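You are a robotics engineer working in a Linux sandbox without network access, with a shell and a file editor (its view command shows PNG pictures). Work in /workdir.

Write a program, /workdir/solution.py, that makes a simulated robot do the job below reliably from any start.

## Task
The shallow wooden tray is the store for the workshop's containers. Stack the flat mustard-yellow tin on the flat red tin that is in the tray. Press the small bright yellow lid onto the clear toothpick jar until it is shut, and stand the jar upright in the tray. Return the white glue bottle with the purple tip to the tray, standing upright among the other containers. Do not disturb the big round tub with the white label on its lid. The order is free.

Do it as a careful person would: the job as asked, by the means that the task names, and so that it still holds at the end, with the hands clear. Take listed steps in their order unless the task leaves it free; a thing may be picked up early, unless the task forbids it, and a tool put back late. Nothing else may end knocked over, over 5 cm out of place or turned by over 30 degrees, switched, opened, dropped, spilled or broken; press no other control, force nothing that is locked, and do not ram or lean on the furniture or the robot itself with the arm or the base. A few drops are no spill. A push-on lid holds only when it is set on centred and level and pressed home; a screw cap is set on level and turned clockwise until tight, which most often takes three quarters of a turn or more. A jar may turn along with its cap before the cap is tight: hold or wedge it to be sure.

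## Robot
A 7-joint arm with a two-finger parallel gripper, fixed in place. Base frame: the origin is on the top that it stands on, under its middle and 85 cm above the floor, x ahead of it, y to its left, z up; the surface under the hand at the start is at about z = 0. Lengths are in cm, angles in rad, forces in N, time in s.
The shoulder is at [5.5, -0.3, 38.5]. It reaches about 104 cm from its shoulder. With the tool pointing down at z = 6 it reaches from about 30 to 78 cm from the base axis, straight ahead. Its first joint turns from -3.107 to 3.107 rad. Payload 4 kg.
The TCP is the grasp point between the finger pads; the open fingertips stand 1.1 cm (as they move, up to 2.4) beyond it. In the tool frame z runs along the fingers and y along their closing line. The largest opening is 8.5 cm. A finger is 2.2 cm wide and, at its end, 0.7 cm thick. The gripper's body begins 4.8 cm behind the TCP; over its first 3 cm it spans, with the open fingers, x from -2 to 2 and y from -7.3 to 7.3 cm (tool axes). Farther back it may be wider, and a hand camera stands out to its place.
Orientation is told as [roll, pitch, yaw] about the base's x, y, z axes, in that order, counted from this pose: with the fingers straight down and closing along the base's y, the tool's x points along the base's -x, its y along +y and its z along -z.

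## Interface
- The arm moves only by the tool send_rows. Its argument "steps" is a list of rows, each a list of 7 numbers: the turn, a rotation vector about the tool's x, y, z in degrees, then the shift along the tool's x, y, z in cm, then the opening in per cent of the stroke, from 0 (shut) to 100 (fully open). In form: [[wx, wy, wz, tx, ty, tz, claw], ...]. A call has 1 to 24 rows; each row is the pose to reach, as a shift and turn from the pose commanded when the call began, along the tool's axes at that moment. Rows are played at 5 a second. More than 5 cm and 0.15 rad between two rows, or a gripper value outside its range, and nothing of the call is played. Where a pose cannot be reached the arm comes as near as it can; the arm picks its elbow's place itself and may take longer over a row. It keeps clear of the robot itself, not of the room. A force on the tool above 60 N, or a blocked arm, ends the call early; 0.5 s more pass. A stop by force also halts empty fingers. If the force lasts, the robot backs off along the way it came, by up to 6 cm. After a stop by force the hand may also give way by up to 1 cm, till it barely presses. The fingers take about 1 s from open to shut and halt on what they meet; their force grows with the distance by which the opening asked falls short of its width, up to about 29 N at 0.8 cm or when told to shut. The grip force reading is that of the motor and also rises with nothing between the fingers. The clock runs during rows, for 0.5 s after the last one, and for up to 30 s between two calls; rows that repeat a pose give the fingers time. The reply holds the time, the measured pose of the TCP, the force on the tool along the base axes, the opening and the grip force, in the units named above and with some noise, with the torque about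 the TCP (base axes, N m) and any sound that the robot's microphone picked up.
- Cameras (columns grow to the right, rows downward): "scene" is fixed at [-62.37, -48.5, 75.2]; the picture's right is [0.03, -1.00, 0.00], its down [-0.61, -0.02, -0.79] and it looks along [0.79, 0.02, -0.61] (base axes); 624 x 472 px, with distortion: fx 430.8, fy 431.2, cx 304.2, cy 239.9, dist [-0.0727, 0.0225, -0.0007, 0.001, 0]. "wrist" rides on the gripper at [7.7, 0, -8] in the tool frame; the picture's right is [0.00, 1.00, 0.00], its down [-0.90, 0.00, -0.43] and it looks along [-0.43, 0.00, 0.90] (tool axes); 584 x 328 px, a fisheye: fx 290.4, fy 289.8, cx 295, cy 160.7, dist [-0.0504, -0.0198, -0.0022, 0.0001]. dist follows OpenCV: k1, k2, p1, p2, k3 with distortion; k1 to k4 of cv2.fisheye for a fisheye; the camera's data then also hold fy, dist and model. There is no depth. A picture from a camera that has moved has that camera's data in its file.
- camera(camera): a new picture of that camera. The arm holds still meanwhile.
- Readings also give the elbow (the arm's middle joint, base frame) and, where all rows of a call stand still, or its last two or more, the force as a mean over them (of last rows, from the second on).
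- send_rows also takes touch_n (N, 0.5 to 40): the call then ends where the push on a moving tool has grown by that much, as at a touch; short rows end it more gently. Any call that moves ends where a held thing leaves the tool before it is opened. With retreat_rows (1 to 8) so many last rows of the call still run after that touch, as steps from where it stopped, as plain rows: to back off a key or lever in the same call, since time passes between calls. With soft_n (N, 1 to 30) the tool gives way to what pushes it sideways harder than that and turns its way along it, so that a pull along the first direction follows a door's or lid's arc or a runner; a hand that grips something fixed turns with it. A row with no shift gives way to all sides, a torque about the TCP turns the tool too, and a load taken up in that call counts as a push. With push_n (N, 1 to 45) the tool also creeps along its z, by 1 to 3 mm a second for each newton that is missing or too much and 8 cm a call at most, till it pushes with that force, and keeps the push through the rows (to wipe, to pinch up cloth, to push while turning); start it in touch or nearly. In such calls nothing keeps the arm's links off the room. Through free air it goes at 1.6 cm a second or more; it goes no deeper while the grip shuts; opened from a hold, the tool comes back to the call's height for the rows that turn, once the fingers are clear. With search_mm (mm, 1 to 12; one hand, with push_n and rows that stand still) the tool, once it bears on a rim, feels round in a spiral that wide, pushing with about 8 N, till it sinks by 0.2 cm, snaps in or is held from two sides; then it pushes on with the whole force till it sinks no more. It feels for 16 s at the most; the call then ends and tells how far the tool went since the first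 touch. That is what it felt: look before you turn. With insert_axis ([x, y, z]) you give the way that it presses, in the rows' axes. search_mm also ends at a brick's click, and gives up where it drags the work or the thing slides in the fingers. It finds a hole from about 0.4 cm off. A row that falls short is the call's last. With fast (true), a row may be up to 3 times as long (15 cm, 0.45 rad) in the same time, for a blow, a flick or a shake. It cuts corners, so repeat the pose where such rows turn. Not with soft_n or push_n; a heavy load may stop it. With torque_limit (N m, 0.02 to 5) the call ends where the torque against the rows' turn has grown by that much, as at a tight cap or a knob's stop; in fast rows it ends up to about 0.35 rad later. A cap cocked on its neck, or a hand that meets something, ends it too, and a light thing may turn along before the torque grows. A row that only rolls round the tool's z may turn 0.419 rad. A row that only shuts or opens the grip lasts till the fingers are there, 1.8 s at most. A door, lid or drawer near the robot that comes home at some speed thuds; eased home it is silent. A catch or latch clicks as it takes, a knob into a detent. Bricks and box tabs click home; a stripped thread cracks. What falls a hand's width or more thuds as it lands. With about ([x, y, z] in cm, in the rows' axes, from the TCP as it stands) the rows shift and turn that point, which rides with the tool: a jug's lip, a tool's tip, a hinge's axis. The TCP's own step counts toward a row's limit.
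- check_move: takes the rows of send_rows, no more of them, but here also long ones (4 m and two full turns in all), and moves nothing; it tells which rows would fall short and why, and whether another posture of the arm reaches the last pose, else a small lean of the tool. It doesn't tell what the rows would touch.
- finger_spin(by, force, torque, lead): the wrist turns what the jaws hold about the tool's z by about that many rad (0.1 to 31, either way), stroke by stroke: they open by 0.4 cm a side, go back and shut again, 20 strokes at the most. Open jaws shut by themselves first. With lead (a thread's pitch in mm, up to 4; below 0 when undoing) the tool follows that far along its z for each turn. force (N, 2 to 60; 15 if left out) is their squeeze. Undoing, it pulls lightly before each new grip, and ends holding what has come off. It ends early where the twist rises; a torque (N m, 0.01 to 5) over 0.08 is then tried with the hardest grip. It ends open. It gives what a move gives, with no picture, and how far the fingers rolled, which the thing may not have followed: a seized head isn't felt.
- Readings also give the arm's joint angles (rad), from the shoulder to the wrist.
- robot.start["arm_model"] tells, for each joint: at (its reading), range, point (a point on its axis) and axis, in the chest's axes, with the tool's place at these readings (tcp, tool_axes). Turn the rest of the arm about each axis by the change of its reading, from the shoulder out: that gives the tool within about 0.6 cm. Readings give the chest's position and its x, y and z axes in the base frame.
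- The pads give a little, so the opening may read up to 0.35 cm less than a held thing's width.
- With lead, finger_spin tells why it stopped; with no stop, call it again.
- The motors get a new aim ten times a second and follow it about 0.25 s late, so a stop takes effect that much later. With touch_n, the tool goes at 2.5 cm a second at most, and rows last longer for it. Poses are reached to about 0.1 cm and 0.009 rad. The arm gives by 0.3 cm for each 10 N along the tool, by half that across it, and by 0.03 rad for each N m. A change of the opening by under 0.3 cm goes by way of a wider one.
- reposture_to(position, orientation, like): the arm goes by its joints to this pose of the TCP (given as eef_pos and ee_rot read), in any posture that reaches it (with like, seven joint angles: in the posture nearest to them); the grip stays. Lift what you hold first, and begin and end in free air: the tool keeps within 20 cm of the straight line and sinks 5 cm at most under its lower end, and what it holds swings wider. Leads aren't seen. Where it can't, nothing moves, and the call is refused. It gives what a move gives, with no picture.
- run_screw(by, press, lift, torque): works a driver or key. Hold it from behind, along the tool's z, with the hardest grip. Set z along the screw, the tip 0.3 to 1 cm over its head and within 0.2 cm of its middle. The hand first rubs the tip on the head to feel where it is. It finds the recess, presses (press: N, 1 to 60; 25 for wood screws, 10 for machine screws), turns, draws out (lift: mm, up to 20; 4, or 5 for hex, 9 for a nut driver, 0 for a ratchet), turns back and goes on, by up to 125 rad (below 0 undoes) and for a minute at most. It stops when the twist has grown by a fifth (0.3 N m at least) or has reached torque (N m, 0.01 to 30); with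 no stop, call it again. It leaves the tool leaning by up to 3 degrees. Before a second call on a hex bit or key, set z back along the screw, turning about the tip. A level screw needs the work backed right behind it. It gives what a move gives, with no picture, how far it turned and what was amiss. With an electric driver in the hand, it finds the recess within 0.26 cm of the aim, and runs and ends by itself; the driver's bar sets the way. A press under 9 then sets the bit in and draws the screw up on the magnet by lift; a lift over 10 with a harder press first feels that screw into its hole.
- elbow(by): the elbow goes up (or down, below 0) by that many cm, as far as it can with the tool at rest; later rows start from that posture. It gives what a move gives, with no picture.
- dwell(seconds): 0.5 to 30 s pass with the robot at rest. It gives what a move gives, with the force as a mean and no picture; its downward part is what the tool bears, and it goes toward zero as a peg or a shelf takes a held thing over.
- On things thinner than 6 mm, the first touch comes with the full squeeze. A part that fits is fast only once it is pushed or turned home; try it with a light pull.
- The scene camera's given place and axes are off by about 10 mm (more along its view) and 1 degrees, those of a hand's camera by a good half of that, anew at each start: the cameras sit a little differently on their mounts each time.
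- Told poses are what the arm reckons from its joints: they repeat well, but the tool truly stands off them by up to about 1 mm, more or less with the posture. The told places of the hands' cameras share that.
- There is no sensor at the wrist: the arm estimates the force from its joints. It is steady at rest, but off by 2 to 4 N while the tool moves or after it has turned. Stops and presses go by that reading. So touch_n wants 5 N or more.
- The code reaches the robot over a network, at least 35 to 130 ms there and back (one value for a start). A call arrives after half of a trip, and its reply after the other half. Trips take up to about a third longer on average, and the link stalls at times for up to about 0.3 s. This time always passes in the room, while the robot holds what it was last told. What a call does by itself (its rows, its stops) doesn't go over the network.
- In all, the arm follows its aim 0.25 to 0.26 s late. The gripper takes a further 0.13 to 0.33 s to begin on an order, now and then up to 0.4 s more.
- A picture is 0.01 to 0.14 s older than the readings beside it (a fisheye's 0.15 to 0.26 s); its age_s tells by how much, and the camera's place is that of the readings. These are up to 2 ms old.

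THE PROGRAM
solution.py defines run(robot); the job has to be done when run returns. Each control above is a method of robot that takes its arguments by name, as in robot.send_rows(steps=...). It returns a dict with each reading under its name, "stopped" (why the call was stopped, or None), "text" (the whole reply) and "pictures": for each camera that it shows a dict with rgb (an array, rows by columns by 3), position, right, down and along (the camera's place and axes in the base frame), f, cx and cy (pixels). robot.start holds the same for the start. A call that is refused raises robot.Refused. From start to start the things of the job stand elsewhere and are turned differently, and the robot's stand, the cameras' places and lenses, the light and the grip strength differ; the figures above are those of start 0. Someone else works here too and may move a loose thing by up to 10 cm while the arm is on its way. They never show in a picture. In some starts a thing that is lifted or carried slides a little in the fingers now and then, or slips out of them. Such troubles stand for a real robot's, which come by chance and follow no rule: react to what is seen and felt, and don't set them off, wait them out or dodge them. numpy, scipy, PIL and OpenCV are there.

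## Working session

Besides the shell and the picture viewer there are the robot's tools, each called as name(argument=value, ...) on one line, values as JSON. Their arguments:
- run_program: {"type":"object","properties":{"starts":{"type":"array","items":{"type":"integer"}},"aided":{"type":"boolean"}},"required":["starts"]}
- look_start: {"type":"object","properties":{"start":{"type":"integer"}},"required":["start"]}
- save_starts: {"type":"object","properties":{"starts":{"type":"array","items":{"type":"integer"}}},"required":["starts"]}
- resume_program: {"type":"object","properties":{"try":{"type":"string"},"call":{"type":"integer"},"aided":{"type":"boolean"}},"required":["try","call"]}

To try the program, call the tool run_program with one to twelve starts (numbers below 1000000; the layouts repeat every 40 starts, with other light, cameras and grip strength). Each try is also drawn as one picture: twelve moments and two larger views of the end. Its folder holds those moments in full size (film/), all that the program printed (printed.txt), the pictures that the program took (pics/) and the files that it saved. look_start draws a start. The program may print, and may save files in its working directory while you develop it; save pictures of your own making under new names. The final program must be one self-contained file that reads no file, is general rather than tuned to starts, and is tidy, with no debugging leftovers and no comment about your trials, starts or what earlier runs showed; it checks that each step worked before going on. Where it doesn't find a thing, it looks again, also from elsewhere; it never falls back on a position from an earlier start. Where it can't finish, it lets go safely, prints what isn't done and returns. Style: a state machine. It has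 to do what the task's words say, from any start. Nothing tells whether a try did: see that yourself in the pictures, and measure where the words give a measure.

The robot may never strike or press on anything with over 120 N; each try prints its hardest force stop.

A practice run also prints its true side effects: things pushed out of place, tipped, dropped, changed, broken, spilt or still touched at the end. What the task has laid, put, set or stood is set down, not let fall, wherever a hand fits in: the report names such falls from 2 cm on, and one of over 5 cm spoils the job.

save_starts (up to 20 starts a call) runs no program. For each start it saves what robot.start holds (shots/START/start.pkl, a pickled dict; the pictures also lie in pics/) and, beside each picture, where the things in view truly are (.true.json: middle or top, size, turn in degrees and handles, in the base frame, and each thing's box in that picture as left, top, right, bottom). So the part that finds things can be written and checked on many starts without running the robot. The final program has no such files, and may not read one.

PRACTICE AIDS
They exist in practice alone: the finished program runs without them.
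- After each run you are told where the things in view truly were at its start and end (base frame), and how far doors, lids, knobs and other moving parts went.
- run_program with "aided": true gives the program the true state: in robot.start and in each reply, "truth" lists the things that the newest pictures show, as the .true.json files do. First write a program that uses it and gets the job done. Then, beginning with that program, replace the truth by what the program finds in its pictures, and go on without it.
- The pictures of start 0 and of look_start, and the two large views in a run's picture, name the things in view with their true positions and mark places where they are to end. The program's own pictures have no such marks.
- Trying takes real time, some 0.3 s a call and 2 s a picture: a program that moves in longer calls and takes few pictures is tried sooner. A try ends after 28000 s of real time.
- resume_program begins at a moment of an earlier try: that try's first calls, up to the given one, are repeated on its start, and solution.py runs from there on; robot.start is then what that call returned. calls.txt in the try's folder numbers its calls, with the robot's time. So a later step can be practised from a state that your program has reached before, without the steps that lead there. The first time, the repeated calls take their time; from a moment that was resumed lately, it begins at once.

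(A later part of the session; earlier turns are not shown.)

View /workdir/v/sheet.png

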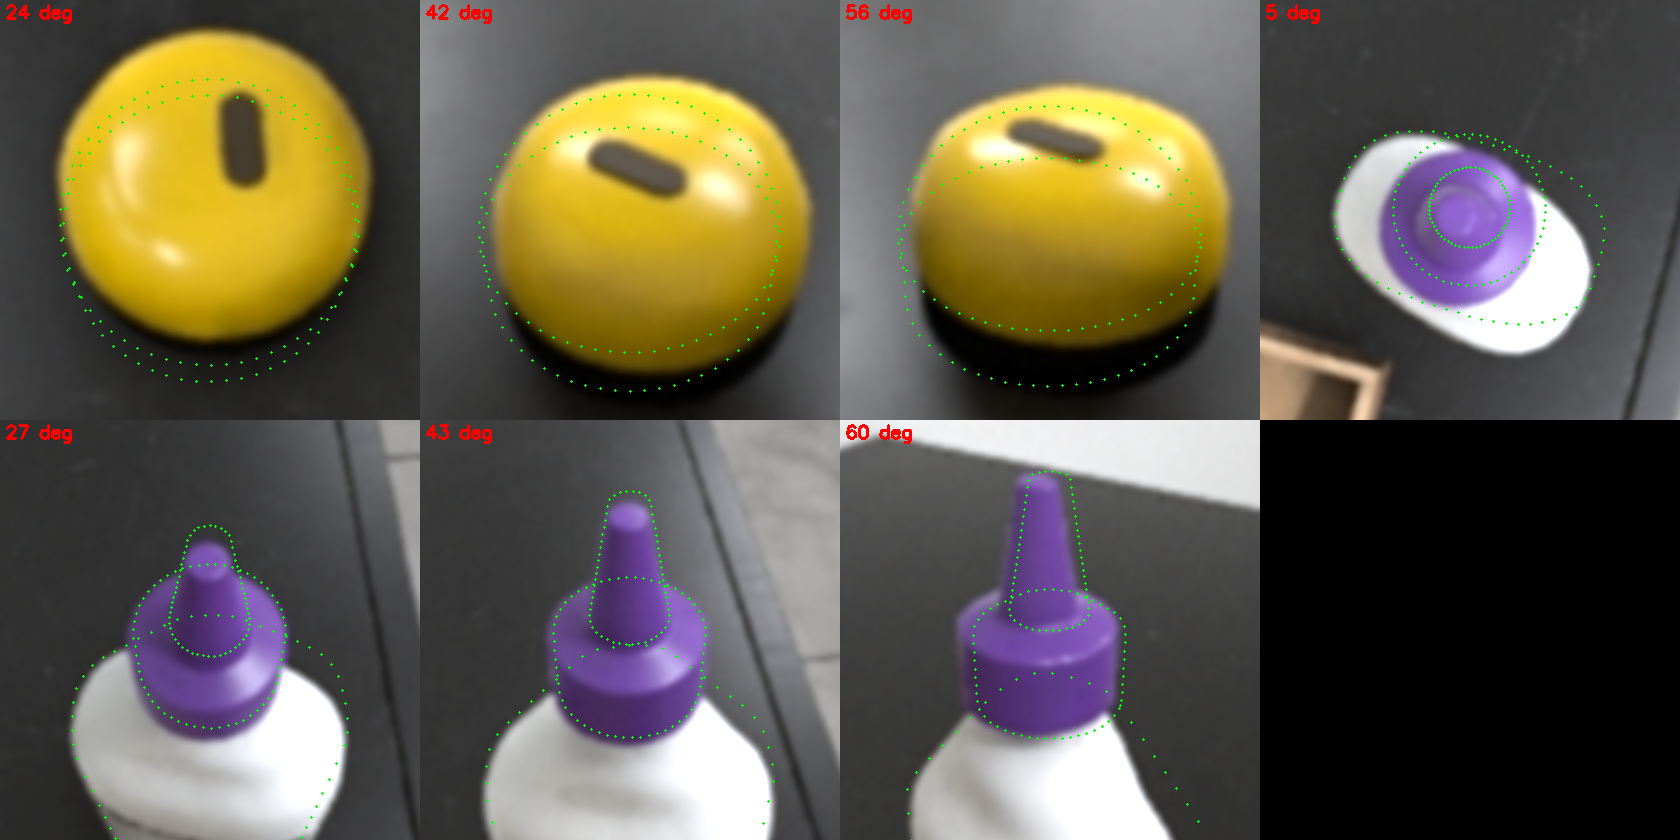

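```bash
cd /workdir && ls -la . src && wc -l src/* && cat src/p1_geometry.py src/p2_things.py
```

```text
.:
total 252
drwxr-xr-x  8 agent agent  4096 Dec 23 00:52 .
drwxr-xr-x 22 root  root   4096 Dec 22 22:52 ..
-rw-r--r--  1 agent agent  1934 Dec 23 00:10 base0.py
-rw-r--r--  1 agent agent  2037 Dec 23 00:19 base1.py
-rw-r--r--  1 agent agent   327 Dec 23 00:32 build.py
-rw-r--r--  1 agent agent   218 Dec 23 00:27 data.py
-rw-r--r--  1 agent agent  2551 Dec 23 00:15 geo.py
-rw-r--r--  1 agent agent  1991 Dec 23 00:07 kin.py
-rw-r--r--  1 agent agent 62971 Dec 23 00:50 lib.py
-rw-r--r--  1 agent agent   906 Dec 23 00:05 m2.py
-rw-r--r--  1 agent agent   776 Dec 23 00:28 m3.py
-rw-r--r--  1 agent agent  1448 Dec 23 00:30 m4.py
-rw-r--r--  1 agent agent  1121 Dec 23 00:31 m5.py
-rw-r--r--  1 agent agent   825 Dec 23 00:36 m6.py
-rw-r--r--  1 agent agent   918 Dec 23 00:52 m7.py
-rw-r--r--  1 agent agent   642 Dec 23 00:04 mont.py
-rw-r--r--  1 agent agent  2454 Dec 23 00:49 ov.py
drwxr-xr-x  2 agent agent  4096 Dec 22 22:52 pics
drwxr-xr-x 23 agent agent  4096 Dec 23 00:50 runs
-rw-r--r--  1 agent agent   736 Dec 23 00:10 sheet.py
drwxr-xr-x 42 agent agent  4096 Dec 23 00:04 shots
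-rw-r--r--  1 agent agent 67638 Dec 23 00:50 solution.py
drwxr-xr-x  2 agent agent  4096 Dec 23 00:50 src
drwxr-xr-x  3 agent agent  4096 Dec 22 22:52 start0
-rw-r--r--  1 agent agent  1434 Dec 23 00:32 t1.py
-rw-r--r--  1 agent agent  4793 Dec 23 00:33 t2.py
-rw-r--r--  1 agent agent  1058 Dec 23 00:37 t3.py
-rw-r--r--  1 agent agent   851 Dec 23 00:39 t4.py
-rw-r--r--  1 agent agent  1277 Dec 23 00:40 t5.py
-rw-r--r--  1 agent agent  1816 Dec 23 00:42 t6.py
drwxr-xr-x  2 agent agent  4096 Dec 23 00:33 v

src:
total 96
drwxr-xr-x 2 agent agent  4096 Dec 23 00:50 .
drwxr-xr-x 8 agent agent  4096 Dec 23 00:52 ..
-rw-r--r-- 1 agent agent  3890 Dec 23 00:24 collect.py
-rw-r--r-- 1 agent agent  3215 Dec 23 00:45 dev.py
-rw-r--r-- 1 agent agent  1452 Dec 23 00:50 exp1.py
-rw-r--r-- 1 agent agent  4112 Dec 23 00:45 p1_geometry.py
-rw-r--r-- 1 agent agent  5745 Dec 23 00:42 p2_things.py
-rw-r--r-- 1 agent agent 12287 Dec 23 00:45 p3_vision.py
-rw-r--r-- 1 agent agent  8197 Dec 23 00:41 p4_world.py
-rw-r--r-- 1 agent agent  8988 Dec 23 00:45 p5_planning.py
-rw-r--r-- 1 agent agent  3867 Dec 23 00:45 p6_arm.py
-rw-r--r-- 1 agent agent 19775 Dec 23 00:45 p7_job.py
   65 src/collect.py
   51 src/dev.py
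   27 src/exp1.py
  141 src/p1_geometry.py
  165 src/p2_things.py
  249 src/p3_vision.py
  171 src/p4_world.py
  172 src/p5_planning.py
   90 src/p6_arm.py
  412 src/p7_job.py
 1543 total
from collections import Counter
from copy import copy
from dataclasses import dataclass, field, replace
from enum import Enum, auto
from functools import lru_cache
from itertools import product

import cv2
import numpy as np
from scipy import ndimage
from scipy.optimize import least_squares
from scipy.spatial.distance import cdist
from scipy.spatial.transform import Rotation

# ---------------------------------------------------------------------------
# Geometry (cm, rad, N; base frame unless said otherwise)
# ---------------------------------------------------------------------------

UP = np.array([0.0, 0.0, 1.0])
FINGERS_DOWN = np.diag([-1.0, 1.0, -1.0])
SHOULDER = np.array([6.0, 0.0, 38.5])
UPPER_ARM, FOREARM, HAND_LENGTH = 42.1, 31.4, 30.95
FULL_OPEN = 8.5


def unit(v):
    return v / np.linalg.norm(v, axis=-1, keepdims=True)


def wrap(angle):
    return (angle + np.pi) % (2 * np.pi) - np.pi


def level(angle):
    return np.array([np.cos(angle), np.sin(angle), 0.0])


def bearing(v):
    return np.arctan2(v[1], v[0])


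def azimuth(p):
    return bearing(p[:2] - SHOULDER[:2])


def apart(a, b):
    return float(np.hypot(a[0] - b[0], a[1] - b[1]))


def at_height(p, z):
    return np.array([p[0], p[1], z], float)


def turn(rotvec):
    return Rotation.from_rotvec(rotvec).as_matrix()


def turn_of(matrix):
    return Rotation.from_matrix(matrix).as_rotvec()


def tool_axes(heading, lean):
    """Tool axes (columns) with a level closing line.

    heading: where the camera side faces, seen from above.
    lean: turn about the closing line; above 0 the camera is on top.
    """
    side = level(heading)
    x = np.cos(lean) * side + np.sin(lean) * UP
    z = np.sin(lean) * side - np.cos(lean) * UP
    return np.array([x, [side[1], -side[0], 0.0], z]).T


def fingertip(opening):
    """How far the fingertips stand beyond the TCP at this opening."""
    return np.sqrt(5.715 ** 2 - (opening / 2 - 0.49) ** 2) - 3.2


@dataclass(frozen=True)
class Pose:
    p: np.ndarray
    heading: float
    lean: float = 0.0

    @property
    def axes(self):
        return tool_axes(self.heading, self.lean)

    @property
    def roll(self):
        """Heading counted from 'camera away from the base'."""
        return wrap(self.heading - azimuth(self.p))

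    def shifted(self, offset):
        return replace(self, p=self.p + offset)

    def to_base(self, local):
        return self.p + np.asarray(local) @ self.axes.T

    def to_tool(self, point):
        return (point - self.p) @ self.axes


def arm_joints(pose):
    """Wrist and elbow (held up) for a pose."""
    wrist = pose.p - HAND_LENGTH * pose.axes[:, 2]
    span = np.linalg.norm(wrist - SHOULDER)
    along = (wrist - SHOULDER) / span
    foot = (span ** 2 + UPPER_ARM ** 2 - FOREARM ** 2) / (2 * span)
    rise = np.sqrt(max(UPPER_ARM ** 2 - foot ** 2, 0.0))
    return wrist, SHOULDER + foot * along + rise * unit(UP - along[2] * along)


def reach_margin(pose):
    """Roughly how many cm the pose lies inside the arm's reach."""
    wrist, elbow = arm_joints(pose)
    span = np.linalg.norm(wrist - SHOULDER)
    bend = np.arccos(np.clip(unit(wrist - elbow) @ pose.axes[:, 2], -1, 1))
    return min(span - 24.6, 73.0 - span, 20 * (1.95 - bend),
               20 * (2.7 - abs(pose.roll)), apart(wrist, SHOULDER) - 17.0)


def straight(start, goal, step):
    """Poses from start to goal along a straight line."""
    shift, spin, tilt = goal.p - start.p, wrap(goal.heading - start.heading), goal.lean - start.lean
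    count = int(np.ceil(max(np.linalg.norm(shift) / step, np.hypot(spin, tilt) / 0.1, 1)))
    return [Pose(start.p + t * shift, start.heading + t * spin, start.lean + t * tilt)
            for t in np.arange(1, count + 1) / count]


def tool_of(reading):
    """Measured TCP and tool axes."""
    axes = Rotation.from_euler("xyz", reading["ee_rot"]).as_matrix() @ FINGERS_DOWN
    return np.array(reading["eef_pos"], float), axes


def pose_of(reading):
    p, axes = tool_of(reading)
    heading = bearing(axes[:, 1]) + np.pi / 2
    return Pose(p, heading, np.arctan2(axes[2, 0], -axes[2, 2]))



# ---------------------------------------------------------------------------
# The things and their shapes
# ---------------------------------------------------------------------------

@dataclass(frozen=True)
class Colour:
    """How a colour is told from the rest of a white-balanced picture."""
    hue: tuple
    saturation: tuple
    darkest: float
    contrast: tuple  # RGB weights that fall off at the colour's edge


RED = Colour((-22, 2), (0.42, 1), 0.12, (1, -1, 0))
MUSTARD = Colour((33.5, 42), (0.6, 1), 0.2, (0, 1, -1))
YELLOW = Colour((43, 58), (0.6, 1), 0.2, (0, 1, -1))
PURPLE = Colour((250, 295), (0.35, 1), 0.08, (0, -1, 1))
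WOOD = Colour((12, 42), (0.25, 0.72), 0.12, (1, 0, -1))
TOOTHPICKS = Colour((15, 48), (0.16, 0.7), 0.12, (0.33, 0.33, 0.33))
WHITE = Colour((-60, 300), (0, 0.2), 0.45, (0, 0, 1))


@dataclass(frozen=True, eq=False)
class Part:
    """A convex piece, as points in its thing's frame (origin under the foot's middle)."""
    points: np.ndarray
    colour: Colour = None


def lathe(*profile):
    """Rings through (radius, height) pairs."""
    angle = np.linspace(0, 2 * np.pi, 60, endpoint=False)
    return np.vstack([np.c_[r * np.cos(angle), r * np.sin(angle), z + 0 * angle] for r, z in profile])


def block(length, width, height):
    return np.array([[x * length / 2, y * width / 2, z * height] for x in (-1, 1) for y in (-1, 1) for z in (0, 1)])


def flask(*profile):
    """Rounded rectangles through (half length, half width, height) triples."""
    angle = np.linspace(0, 2 * np.pi, 60, endpoint=False)
    x, y = (np.sign(v) * np.abs(v) ** 0.72 for v in (np.cos(angle), np.sin(angle)))
    return np.vstack([np.c_[a * x, b * y, z + 0 * angle] for a, b, z in profile])


def dome(radius, foot, height):
    return lathe(*[(radius * np.cos(a), foot + height * np.sin(a)) for a in np.linspace(0, 1.5, 13)])


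@dataclass(frozen=True)
class Handle:
    """Where a thing is gripped: height on its axis, width there, and how far the fingertips pass it."""
    height: float
    width: float
    bite: float


@dataclass(frozen=True, eq=False)
class Kind:
    """parts[0] is the part that it is found by; bulk lists (radius, top) from the foot up."""
    name: str
    parts: tuple
    bulk: tuple
    handle: Handle = None
    lying_handle: Handle = None

    @property
    def radius(self):
        return max(r for r, _ in self.bulk)

    @property
    def height(self):
        return self.bulk[-1][1]

    @property
    def colour(self):
        return self.parts[0].colour


TRAY_SIZE, TRAY_WALL, TRAY_FLOOR = np.array([27.0, 19.0, 4.0]), 0.8, 0.4
LID_SEAT = 6.2  # height of the shut lid's lower edge over the jar's foot


def tin_parts(colour):
    return Part(lathe((3.48, 1.75), (3.55, 2.6)), colour), Part(lathe((3.4, 0), (3.4, 1.7)))


def lid_parts(base):
    return Part(dome(2.18, base + 1.0, 1.7), YELLOW), Part(lathe((2.15, base), (2.15, base + 0.95)))


TRAY = Kind("tray", (Part(block(*TRAY_SIZE + [0.15, 0.15, 0]), WOOD),), ((16.5, 4.0),))
TUB = Kind("tub", (Part(lathe((4.25, 9.3)), WHITE),), ((5.9, 9.3),))
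RED_TIN = Kind("red tin", tin_parts(RED), ((3.6, 2.6),))
TIN = Kind("mustard tin", tin_parts(MUSTARD), ((3.6, 2.6),), Handle(2.1, 7.1, 1.2))
LID = Kind("lid", lid_parts(0), ((2.2, 1.9), (1.6, 2.7)), Handle(0.8, 4.4, 0.55))
JAR = Kind("jar", (Part(lathe((2.0, 0), (2.0, 7.0)), TOOTHPICKS),), ((2.0, 7.0),), Handle(5.0, 4.0, 1.5))
SHUT_JAR = Kind("shut jar", (*lid_parts(LID_SEAT), Part(lathe((2.0, 0), (2.0, LID_SEAT)), TOOTHPICKS)),
                ((2.2, 8.1), (1.6, 8.9)), Handle(6.8, 4.4, 1.6))
BOTTLE = Kind("bottle", (Part(lathe((1.45, 13.0), (1.45, 14.5), (0.9, 14.9)), PURPLE),
                         Part(lathe((0.75, 14.9), (0.35, 17.5)), PURPLE),
                         Part(flask((3.3, 2.1, 0.3), (3.3, 2.1, 10.0), (1.3, 1.3, 12.6)), WHITE)),
              ((3.3, 11.5), (1.5, 14.8), (0.7, 17.5)), Handle(13.7, 2.9, 1.3), Handle(7.0, 6.6, 1.5))


@dataclass(frozen=True, eq=False)
class Thing:
    kind: Kind
    foot: np.ndarray
    axes: np.ndarray = field(default_factory=lambda: np.eye(3))

    @property
    def axis(self):
        return self.axes[:, 2]

    @property
    def tilt(self):
        return np.arccos(np.clip(self.axis[2], -1, 1))

    @property
    def upright(self):
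        return self.tilt < 0.12

    @property
    def middle(self):
        return self.along(self.kind.height / 2)

    def along(self, height):
        return self.foot + height * self.axis

    def to_base(self, local):
        return self.foot + np.asarray(local) @ self.axes.T

    def shape(self, part):
        return self.to_base(part.points)

    @property
    def mark(self):
        """Middle of the part that it is found by."""
        return self.to_base(self.kind.parts[0].points.mean(0))

    @property
    def points(self):
        return np.vstack([self.to_base(part.points[::4]) for part in self.kind.parts])

    def to_local(self, points):
        return (points - self.foot) @ self.axes

    def prisms(self, xy):
        """Upright cylinders that cover the thing, each as (distance from the places xy, top)."""
        bottom = 0.0
        for radius, top in self.kind.bulk:
            count = 1 if self.upright else 2 + int((top - bottom) / 2)
            for height in np.linspace(top, bottom, count):
                centre = self.along(height)
                yield np.linalg.norm(xy - centre[:2], axis=-1) - radius, centre[2] + radius * np.sin(self.tilt)
            bottom = top

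    def nudged(self, change):
        """Shifted by change[:3] and turned about its middle by change[3:]."""
        axes = turn(change[3:]) @ self.axes
        return Thing(self.kind, self.middle + change[:3] - axes[:, 2] * self.kind.height / 2, axes)
```

```bash
cd /workdir && cat src/p3_vision.py
```

```text
# ---------------------------------------------------------------------------
# Vision: find colour patches, then fit the known shapes to their edges
# ---------------------------------------------------------------------------

EDGE_BLEED = 0.3  # pixels by which blur makes a bright thing look larger


class View:
    """A picture and its camera. mount (turn, shift) corrects the camera's told place."""

    def __init__(self, picture, mount):
        rgb = cv2.GaussianBlur(picture["rgb"].astype(np.float32) / 255, (0, 0), 0.7)
        top, low = rgb.max(2), rgb.min(2)
        grey = rgb[(top - low < 0.2 * top) & (top > 0.12) & (top < 0.95)]
        cast = np.median(grey / grey.mean(1, keepdims=True), axis=0) if len(grey) else np.ones(3)
        self.rgb = (rgb / cast).astype(np.float32)
        self.hsv = cv2.cvtColor(self.rgb, cv2.COLOR_RGB2HSV)
        self.mount = mount
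        self.told_origin = np.array(picture["position"], float)
        self.told_axes = Rotation.from_matrix(np.array([picture[k] for k in ("right", "down", "along")]).T).as_matrix()
        self.focal = np.array([picture["f"], picture.get("fy", picture["f"])])
        self.centre = np.array([picture["cx"], picture["cy"]])
        self.dist = np.array(picture["dist"], float)
        self.fisheye = picture["model"] == "fisheye"
        self.blocked = np.zeros(rgb.shape[:2], np.uint8)

    @property
    def origin(self):
        return self.told_origin + self.told_axes @ self.mount[3:]

    @property
    def axes(self):
        return self.told_axes @ turn(self.mount[:3])

    def project(self, points):
        q, k = (np.atleast_2d(points) - self.origin) @ self.axes, self.dist
        if self.fisheye:
            r = np.hypot(q[:, 0], q[:, 1]) + 1e-9
            angle = np.minimum(np.arctan2(r, q[:, 2]), 1.4)
            xy = q[:, :2] * (angle * np.polyval([*k[::-1], 1], angle ** 2) / r)[:, None]
        else:
            x, y = np.clip(q[:, :2] / np.maximum(q[:, 2:], 1e-3), -1.5, 1.5).T
            r2 = x * x + y * y
            gain = np.polyval([k[4], k[1], k[0], 1], r2)
            xy = np.c_[x * gain + 2 * k[2] * x * y + k[3] * (r2 + 2 * x * x),
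                       y * gain + 2 * k[3] * x * y + k[2] * (r2 + 2 * y * y)]
        return xy * self.focal + self.centre

    def rays(self, pixels):
        xy = ((np.atleast_2d(pixels) - self.centre) / self.focal)[:, None]
        undistort = cv2.fisheye.undistortPoints if self.fisheye else cv2.undistortPoints
        return unit(np.c_[undistort(xy, np.eye(3), self.dist)[:, 0], np.ones(len(xy))]) @ self.axes.T

    def on_plane(self, pixels, z):
        rays = self.rays(pixels)
        return self.origin + rays * ((z - self.origin[2]) / np.minimum(rays[:, 2:], -0.02))

    def shows(self, pixels, border=3):
        """Which pixels lie in the picture and are not behind the hand."""
        rows, columns = self.blocked.shape
        x, y = np.round(pixels).astype(int).T
        inside = (x >= border) & (x < columns - border) & (y >= border) & (y < rows - border)
        if self.fisheye:
            inside &= np.linalg.norm((pixels - self.centre) / self.focal, axis=1) < 0.95
        return inside & (self.blocked[y.clip(0, rows - 1), x.clip(0, columns - 1)] == 0)

    def mask(self, colour):
        hue, saturation, value = (self.hsv[..., 0] + 60) % 360 - 60, self.hsv[..., 1], self.hsv[..., 2]
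        return ((hue >= colour.hue[0]) & (hue <= colour.hue[1]) & (value >= colour.darkest)
                & (saturation >= colour.saturation[0]) & (saturation <= colour.saturation[1]))

    def outline(self, points, count=60):
        """Evenly spread places on a convex shape's outline, as weights on its points."""
        rays = points - self.origin
        ahead = unit(rays.mean(0))
        across = np.linalg.svd(ahead[None])[2][1]
        flat = rays @ np.c_[across, np.cross(ahead, across)] / np.maximum(rays @ ahead, 0.1)[:, None]
        hull = cv2.convexHull(np.float32(1000 * flat), returnPoints=False)[:, 0]
        hull = np.append(hull, hull[0])
        run = np.append(0, np.cumsum(np.linalg.norm(np.diff(flat[hull], axis=0), axis=1)))
        place = np.interp((np.arange(count) + 0.5) / count * run[-1], run, np.arange(len(hull)))
        side, share = place.astype(int), place % 1
        weights = np.zeros((count, len(points)))
        weights[np.arange(count), hull[side]] = 1 - share
        weights[np.arange(count), hull[side + 1]] += share
        return weights

    def silhouette(self, points):
        return self.project(self.outline(points) @ points)

    def filled(self, *shapes):
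        area = np.zeros_like(self.blocked)
        for points in shapes:
            cv2.fillPoly(area, [np.int32(np.round(self.silhouette(points)))], 1)
        return area

    def past(self, shapes):
        """This view without the parts that these shapes cover."""
        view = copy(self)
        view.blocked = self.blocked | cv2.dilate(self.filled(*shapes), np.ones((7, 7)))
        return view

    def sample(self, image, pixels):
        return cv2.remap(image, np.float32(pixels), None, cv2.INTER_LINEAR, borderMode=cv2.BORDER_REPLICATE)


@dataclass
class Edges:
    """Edge points found in a view for some places (in the thing's frame) on its outline."""
    view: View
    places: np.ndarray
    pixels: np.ndarray
    normals: np.ndarray
    expected: int

    def misses(self, thing):
        return np.sum((self.view.project(thing.to_base(self.places)) - self.pixels) * self.normals, axis=1)


def hiding(view, thing, part):
    """Shapes of the thing's other parts that lie between this part and the camera."""
    eye, heights = thing.to_local(view.origin)[2], part.points[:, 2]
    return [thing.shape(other) for other in thing.kind.parts
            if heights.max() < min(eye, other.points[:, 2].mean()) or heights.min() > max(eye, other.points[:, 2].mean())]


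def find_edges(view, thing, part, reach):
    """Look across a part's expected outline, up to reach cm each way, for its colour's edge."""
    points = thing.shape(part)
    weights = view.outline(points)
    pixels = view.project(weights @ points)
    tangents = unit(np.roll(pixels, -1, 0) - np.roll(pixels, 1, 0) + 1e-9)
    normals = tangents[:, ::-1] * [1, -1]
    normals *= np.sign(np.sum(normals * (pixels - pixels.mean(0))))
    span = max(2.5, reach * view.focal[0] / np.linalg.norm(points.mean(0) - view.origin))
    offsets = np.arange(-span - 1, span + 1.1, 0.5)
    lines = pixels[:, None] + offsets[:, None] * normals[:, None]
    profile = np.mean([view.sample(view.rgb, lines + t * tangents[:, None]) for t in (-1, 0, 1)], axis=0)
    profile = profile @ np.float32(part.colour.contrast)
    fall = profile[:, :-4] - profile[:, 4:]
    best = np.argmax(fall * np.exp(-0.5 * (offsets[2:-2] / span) ** 2), axis=1).clip(1, fall.shape[1] - 2)
    before, peak, after = (fall[np.arange(len(fall)), best + i] for i in (-1, 0, 1))
    offset = offsets[best + 2] + 0.25 * np.clip((before - after) / np.minimum(before - 2 * peak + after, -1e-6), -2, 2)
    found = pixels + (offset[:, None] - EDGE_BLEED) * normals
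    visible = view.shows(pixels) & view.shows(found)
    alike = [thing.shape(other) for other in thing.kind.parts if other is not part and other.colour is part.colour]
    covered = view.filled(*alike, *hiding(view, thing, part))
    visible &= view.sample(covered, (pixels + 2 * normals * bool(alike))[None])[0] == 0
    good = visible & (peak > max(0.012, 0.25 * np.percentile(peak, 75)))
    return Edges(view, (weights @ part.points)[good], found[good], normals[good], int(visible.sum()))


STANDING = np.eye(6)[:2]
TURNING = np.eye(6)[[0, 1, 5]]
FLOATING = np.eye(6)[:3]


def fit(things, freedoms, views, reaches=(0.8, 0.3, 0.15), mount=None):
    """Move each thing along its freedoms till its outline meets the views' edges.

    With mount, that camera correction is fitted too. Returns the things, and
    for each the share of its visible outline that has an edge right on it.
    """
    bounds = np.cumsum([0] + [len(free) for free in freedoms])
    for reach in reaches:
        edges = [[find_edges(view, thing, part, reach) for view in views for part in thing.kind.parts
                  if part.colour and view.shows(view.project(thing.to_base(part.points.mean(0))), -30)[0]]
                 for thing in things]

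        def moved(x):
            return [thing.nudged(x[a:b] @ free) for thing, free, a, b in zip(things, freedoms, bounds, bounds[1:])]

        def misses(x):
            terms = [0.05 * x[:bounds[-1]]]
            if mount is not None:
                mount[:] = x[bounds[-1]:]
                terms.append(mount * [30, 30, 30, 1, 1, 1])
            return np.concatenate(terms + [e.misses(thing) for thing, group in zip(moved(x), edges) for e in group])

        start = np.append(np.zeros(bounds[-1]), [] if mount is None else mount)
        best = least_squares(misses, start, loss="cauchy", f_scale=0.4 + reach, max_nfev=15).x
        misses(best)
        things = moved(best)
    support = [sum(np.sum(np.abs(e.misses(thing)) < 1.2) for e in group) / max(sum(e.expected for e in group), 30)
               for thing, group in zip(things, edges)]
    return things, support


def patches(view, colour):
    """Centre (pixels) and area of each patch of a colour, the largest first."""
    mask = cv2.morphologyEx(np.uint8(view.mask(colour) & (view.blocked == 0)), cv2.MORPH_CLOSE, np.ones((5, 5)))
    _, _, stats, centres = cv2.connectedComponentsWithStats(np.uint8(ndimage.binary_fill_holes(mask)))
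    order = [i for i in np.argsort(-stats[:, cv2.CC_STAT_AREA]) if i and stats[i, cv2.CC_STAT_AREA] >= 12]
    return [(centres[i], stats[i, cv2.CC_STAT_AREA]) for i in order[:12]]


def overlap(thing, views):
    """How well (0 to 1) the thing's main colour lies where the views would show it."""
    both = either = 0.0
    for view in views:
        if not view.shows(view.project(thing.mark))[0]:
            continue
        expected = np.zeros(view.blocked.shape, bool)
        for part in thing.kind.parts:
            if part.colour is thing.kind.colour:
                expected |= view.filled(thing.shape(part)) > view.filled(*hiding(view, thing, part))
        near = view.filled(thing.mark + 1.3 * (thing.shape(thing.kind.parts[0]) - thing.mark)) | expected
        counted = (near > 0) & (view.blocked == 0)
        seen = view.mask(thing.kind.colour)
        both += np.sum(seen & expected & counted) / max(counted.sum(), 1)
        either += np.sum((seen | expected) & counted) / max(counted.sum(), 1)
    return both / max(either, 1e-6)


def standing_guesses(kind, view, ground):
    """Where the thing could stand upright, going by patches of its colour of about the right size."""
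    for centre, area in patches(view, kind.colour):
        thing = Thing(kind, at_height(view.on_plane(centre, ground + kind.parts[0].points[:, 2].mean())[0], ground))
        if apart(thing.foot, SHOULDER) < 115 and 0.2 < area / max(view.filled(thing.shape(kind.parts[0])).sum(), 1) < 2.2:
            yield thing


def refit(thing, freedom, views, reach=1.0):
    """The thing fitted to the views, and how well (0 to 1) it then matches them."""
    (thing,), (support,) = fit([thing], [freedom], views, reach * np.array([1.0, 0.5, 0.25, 0.12]))
    return thing, support * min(1.0, overlap(thing, views) / (0.2 if thing.kind is JAR else 0.6))


def find_standing(kind, views, ground=0.0, allowed=lambda thing: True):
    """The best match for a thing that stands upright at this height, and how good it is."""
    guesses = []
    for view in views:
        for guess in standing_guesses(kind, view, ground):
            if allowed(guess) and all(apart(guess.foot, other.foot) > 0.4 * kind.radius for other in guesses):
                guesses.append(guess)
    yaws = np.linspace(0, np.pi, {TRAY: 6, BOTTLE: 3}.get(kind, 1), endpoint=False)
    fits = [refit(replace(guess, axes=turn(yaw * UP)), sliding(kind), views, max(0.3 * kind.radius, 1.2))
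            for guess in guesses[:8] for yaw in yaws]
    return best_of(match for match in fits if allowed(match[0]))


def sliding(kind):
    return TURNING if kind in (TRAY, BOTTLE) else STANDING


def best_of(matches):
    return max(matches, key=lambda match: match[1], default=(None, 0.0))
```

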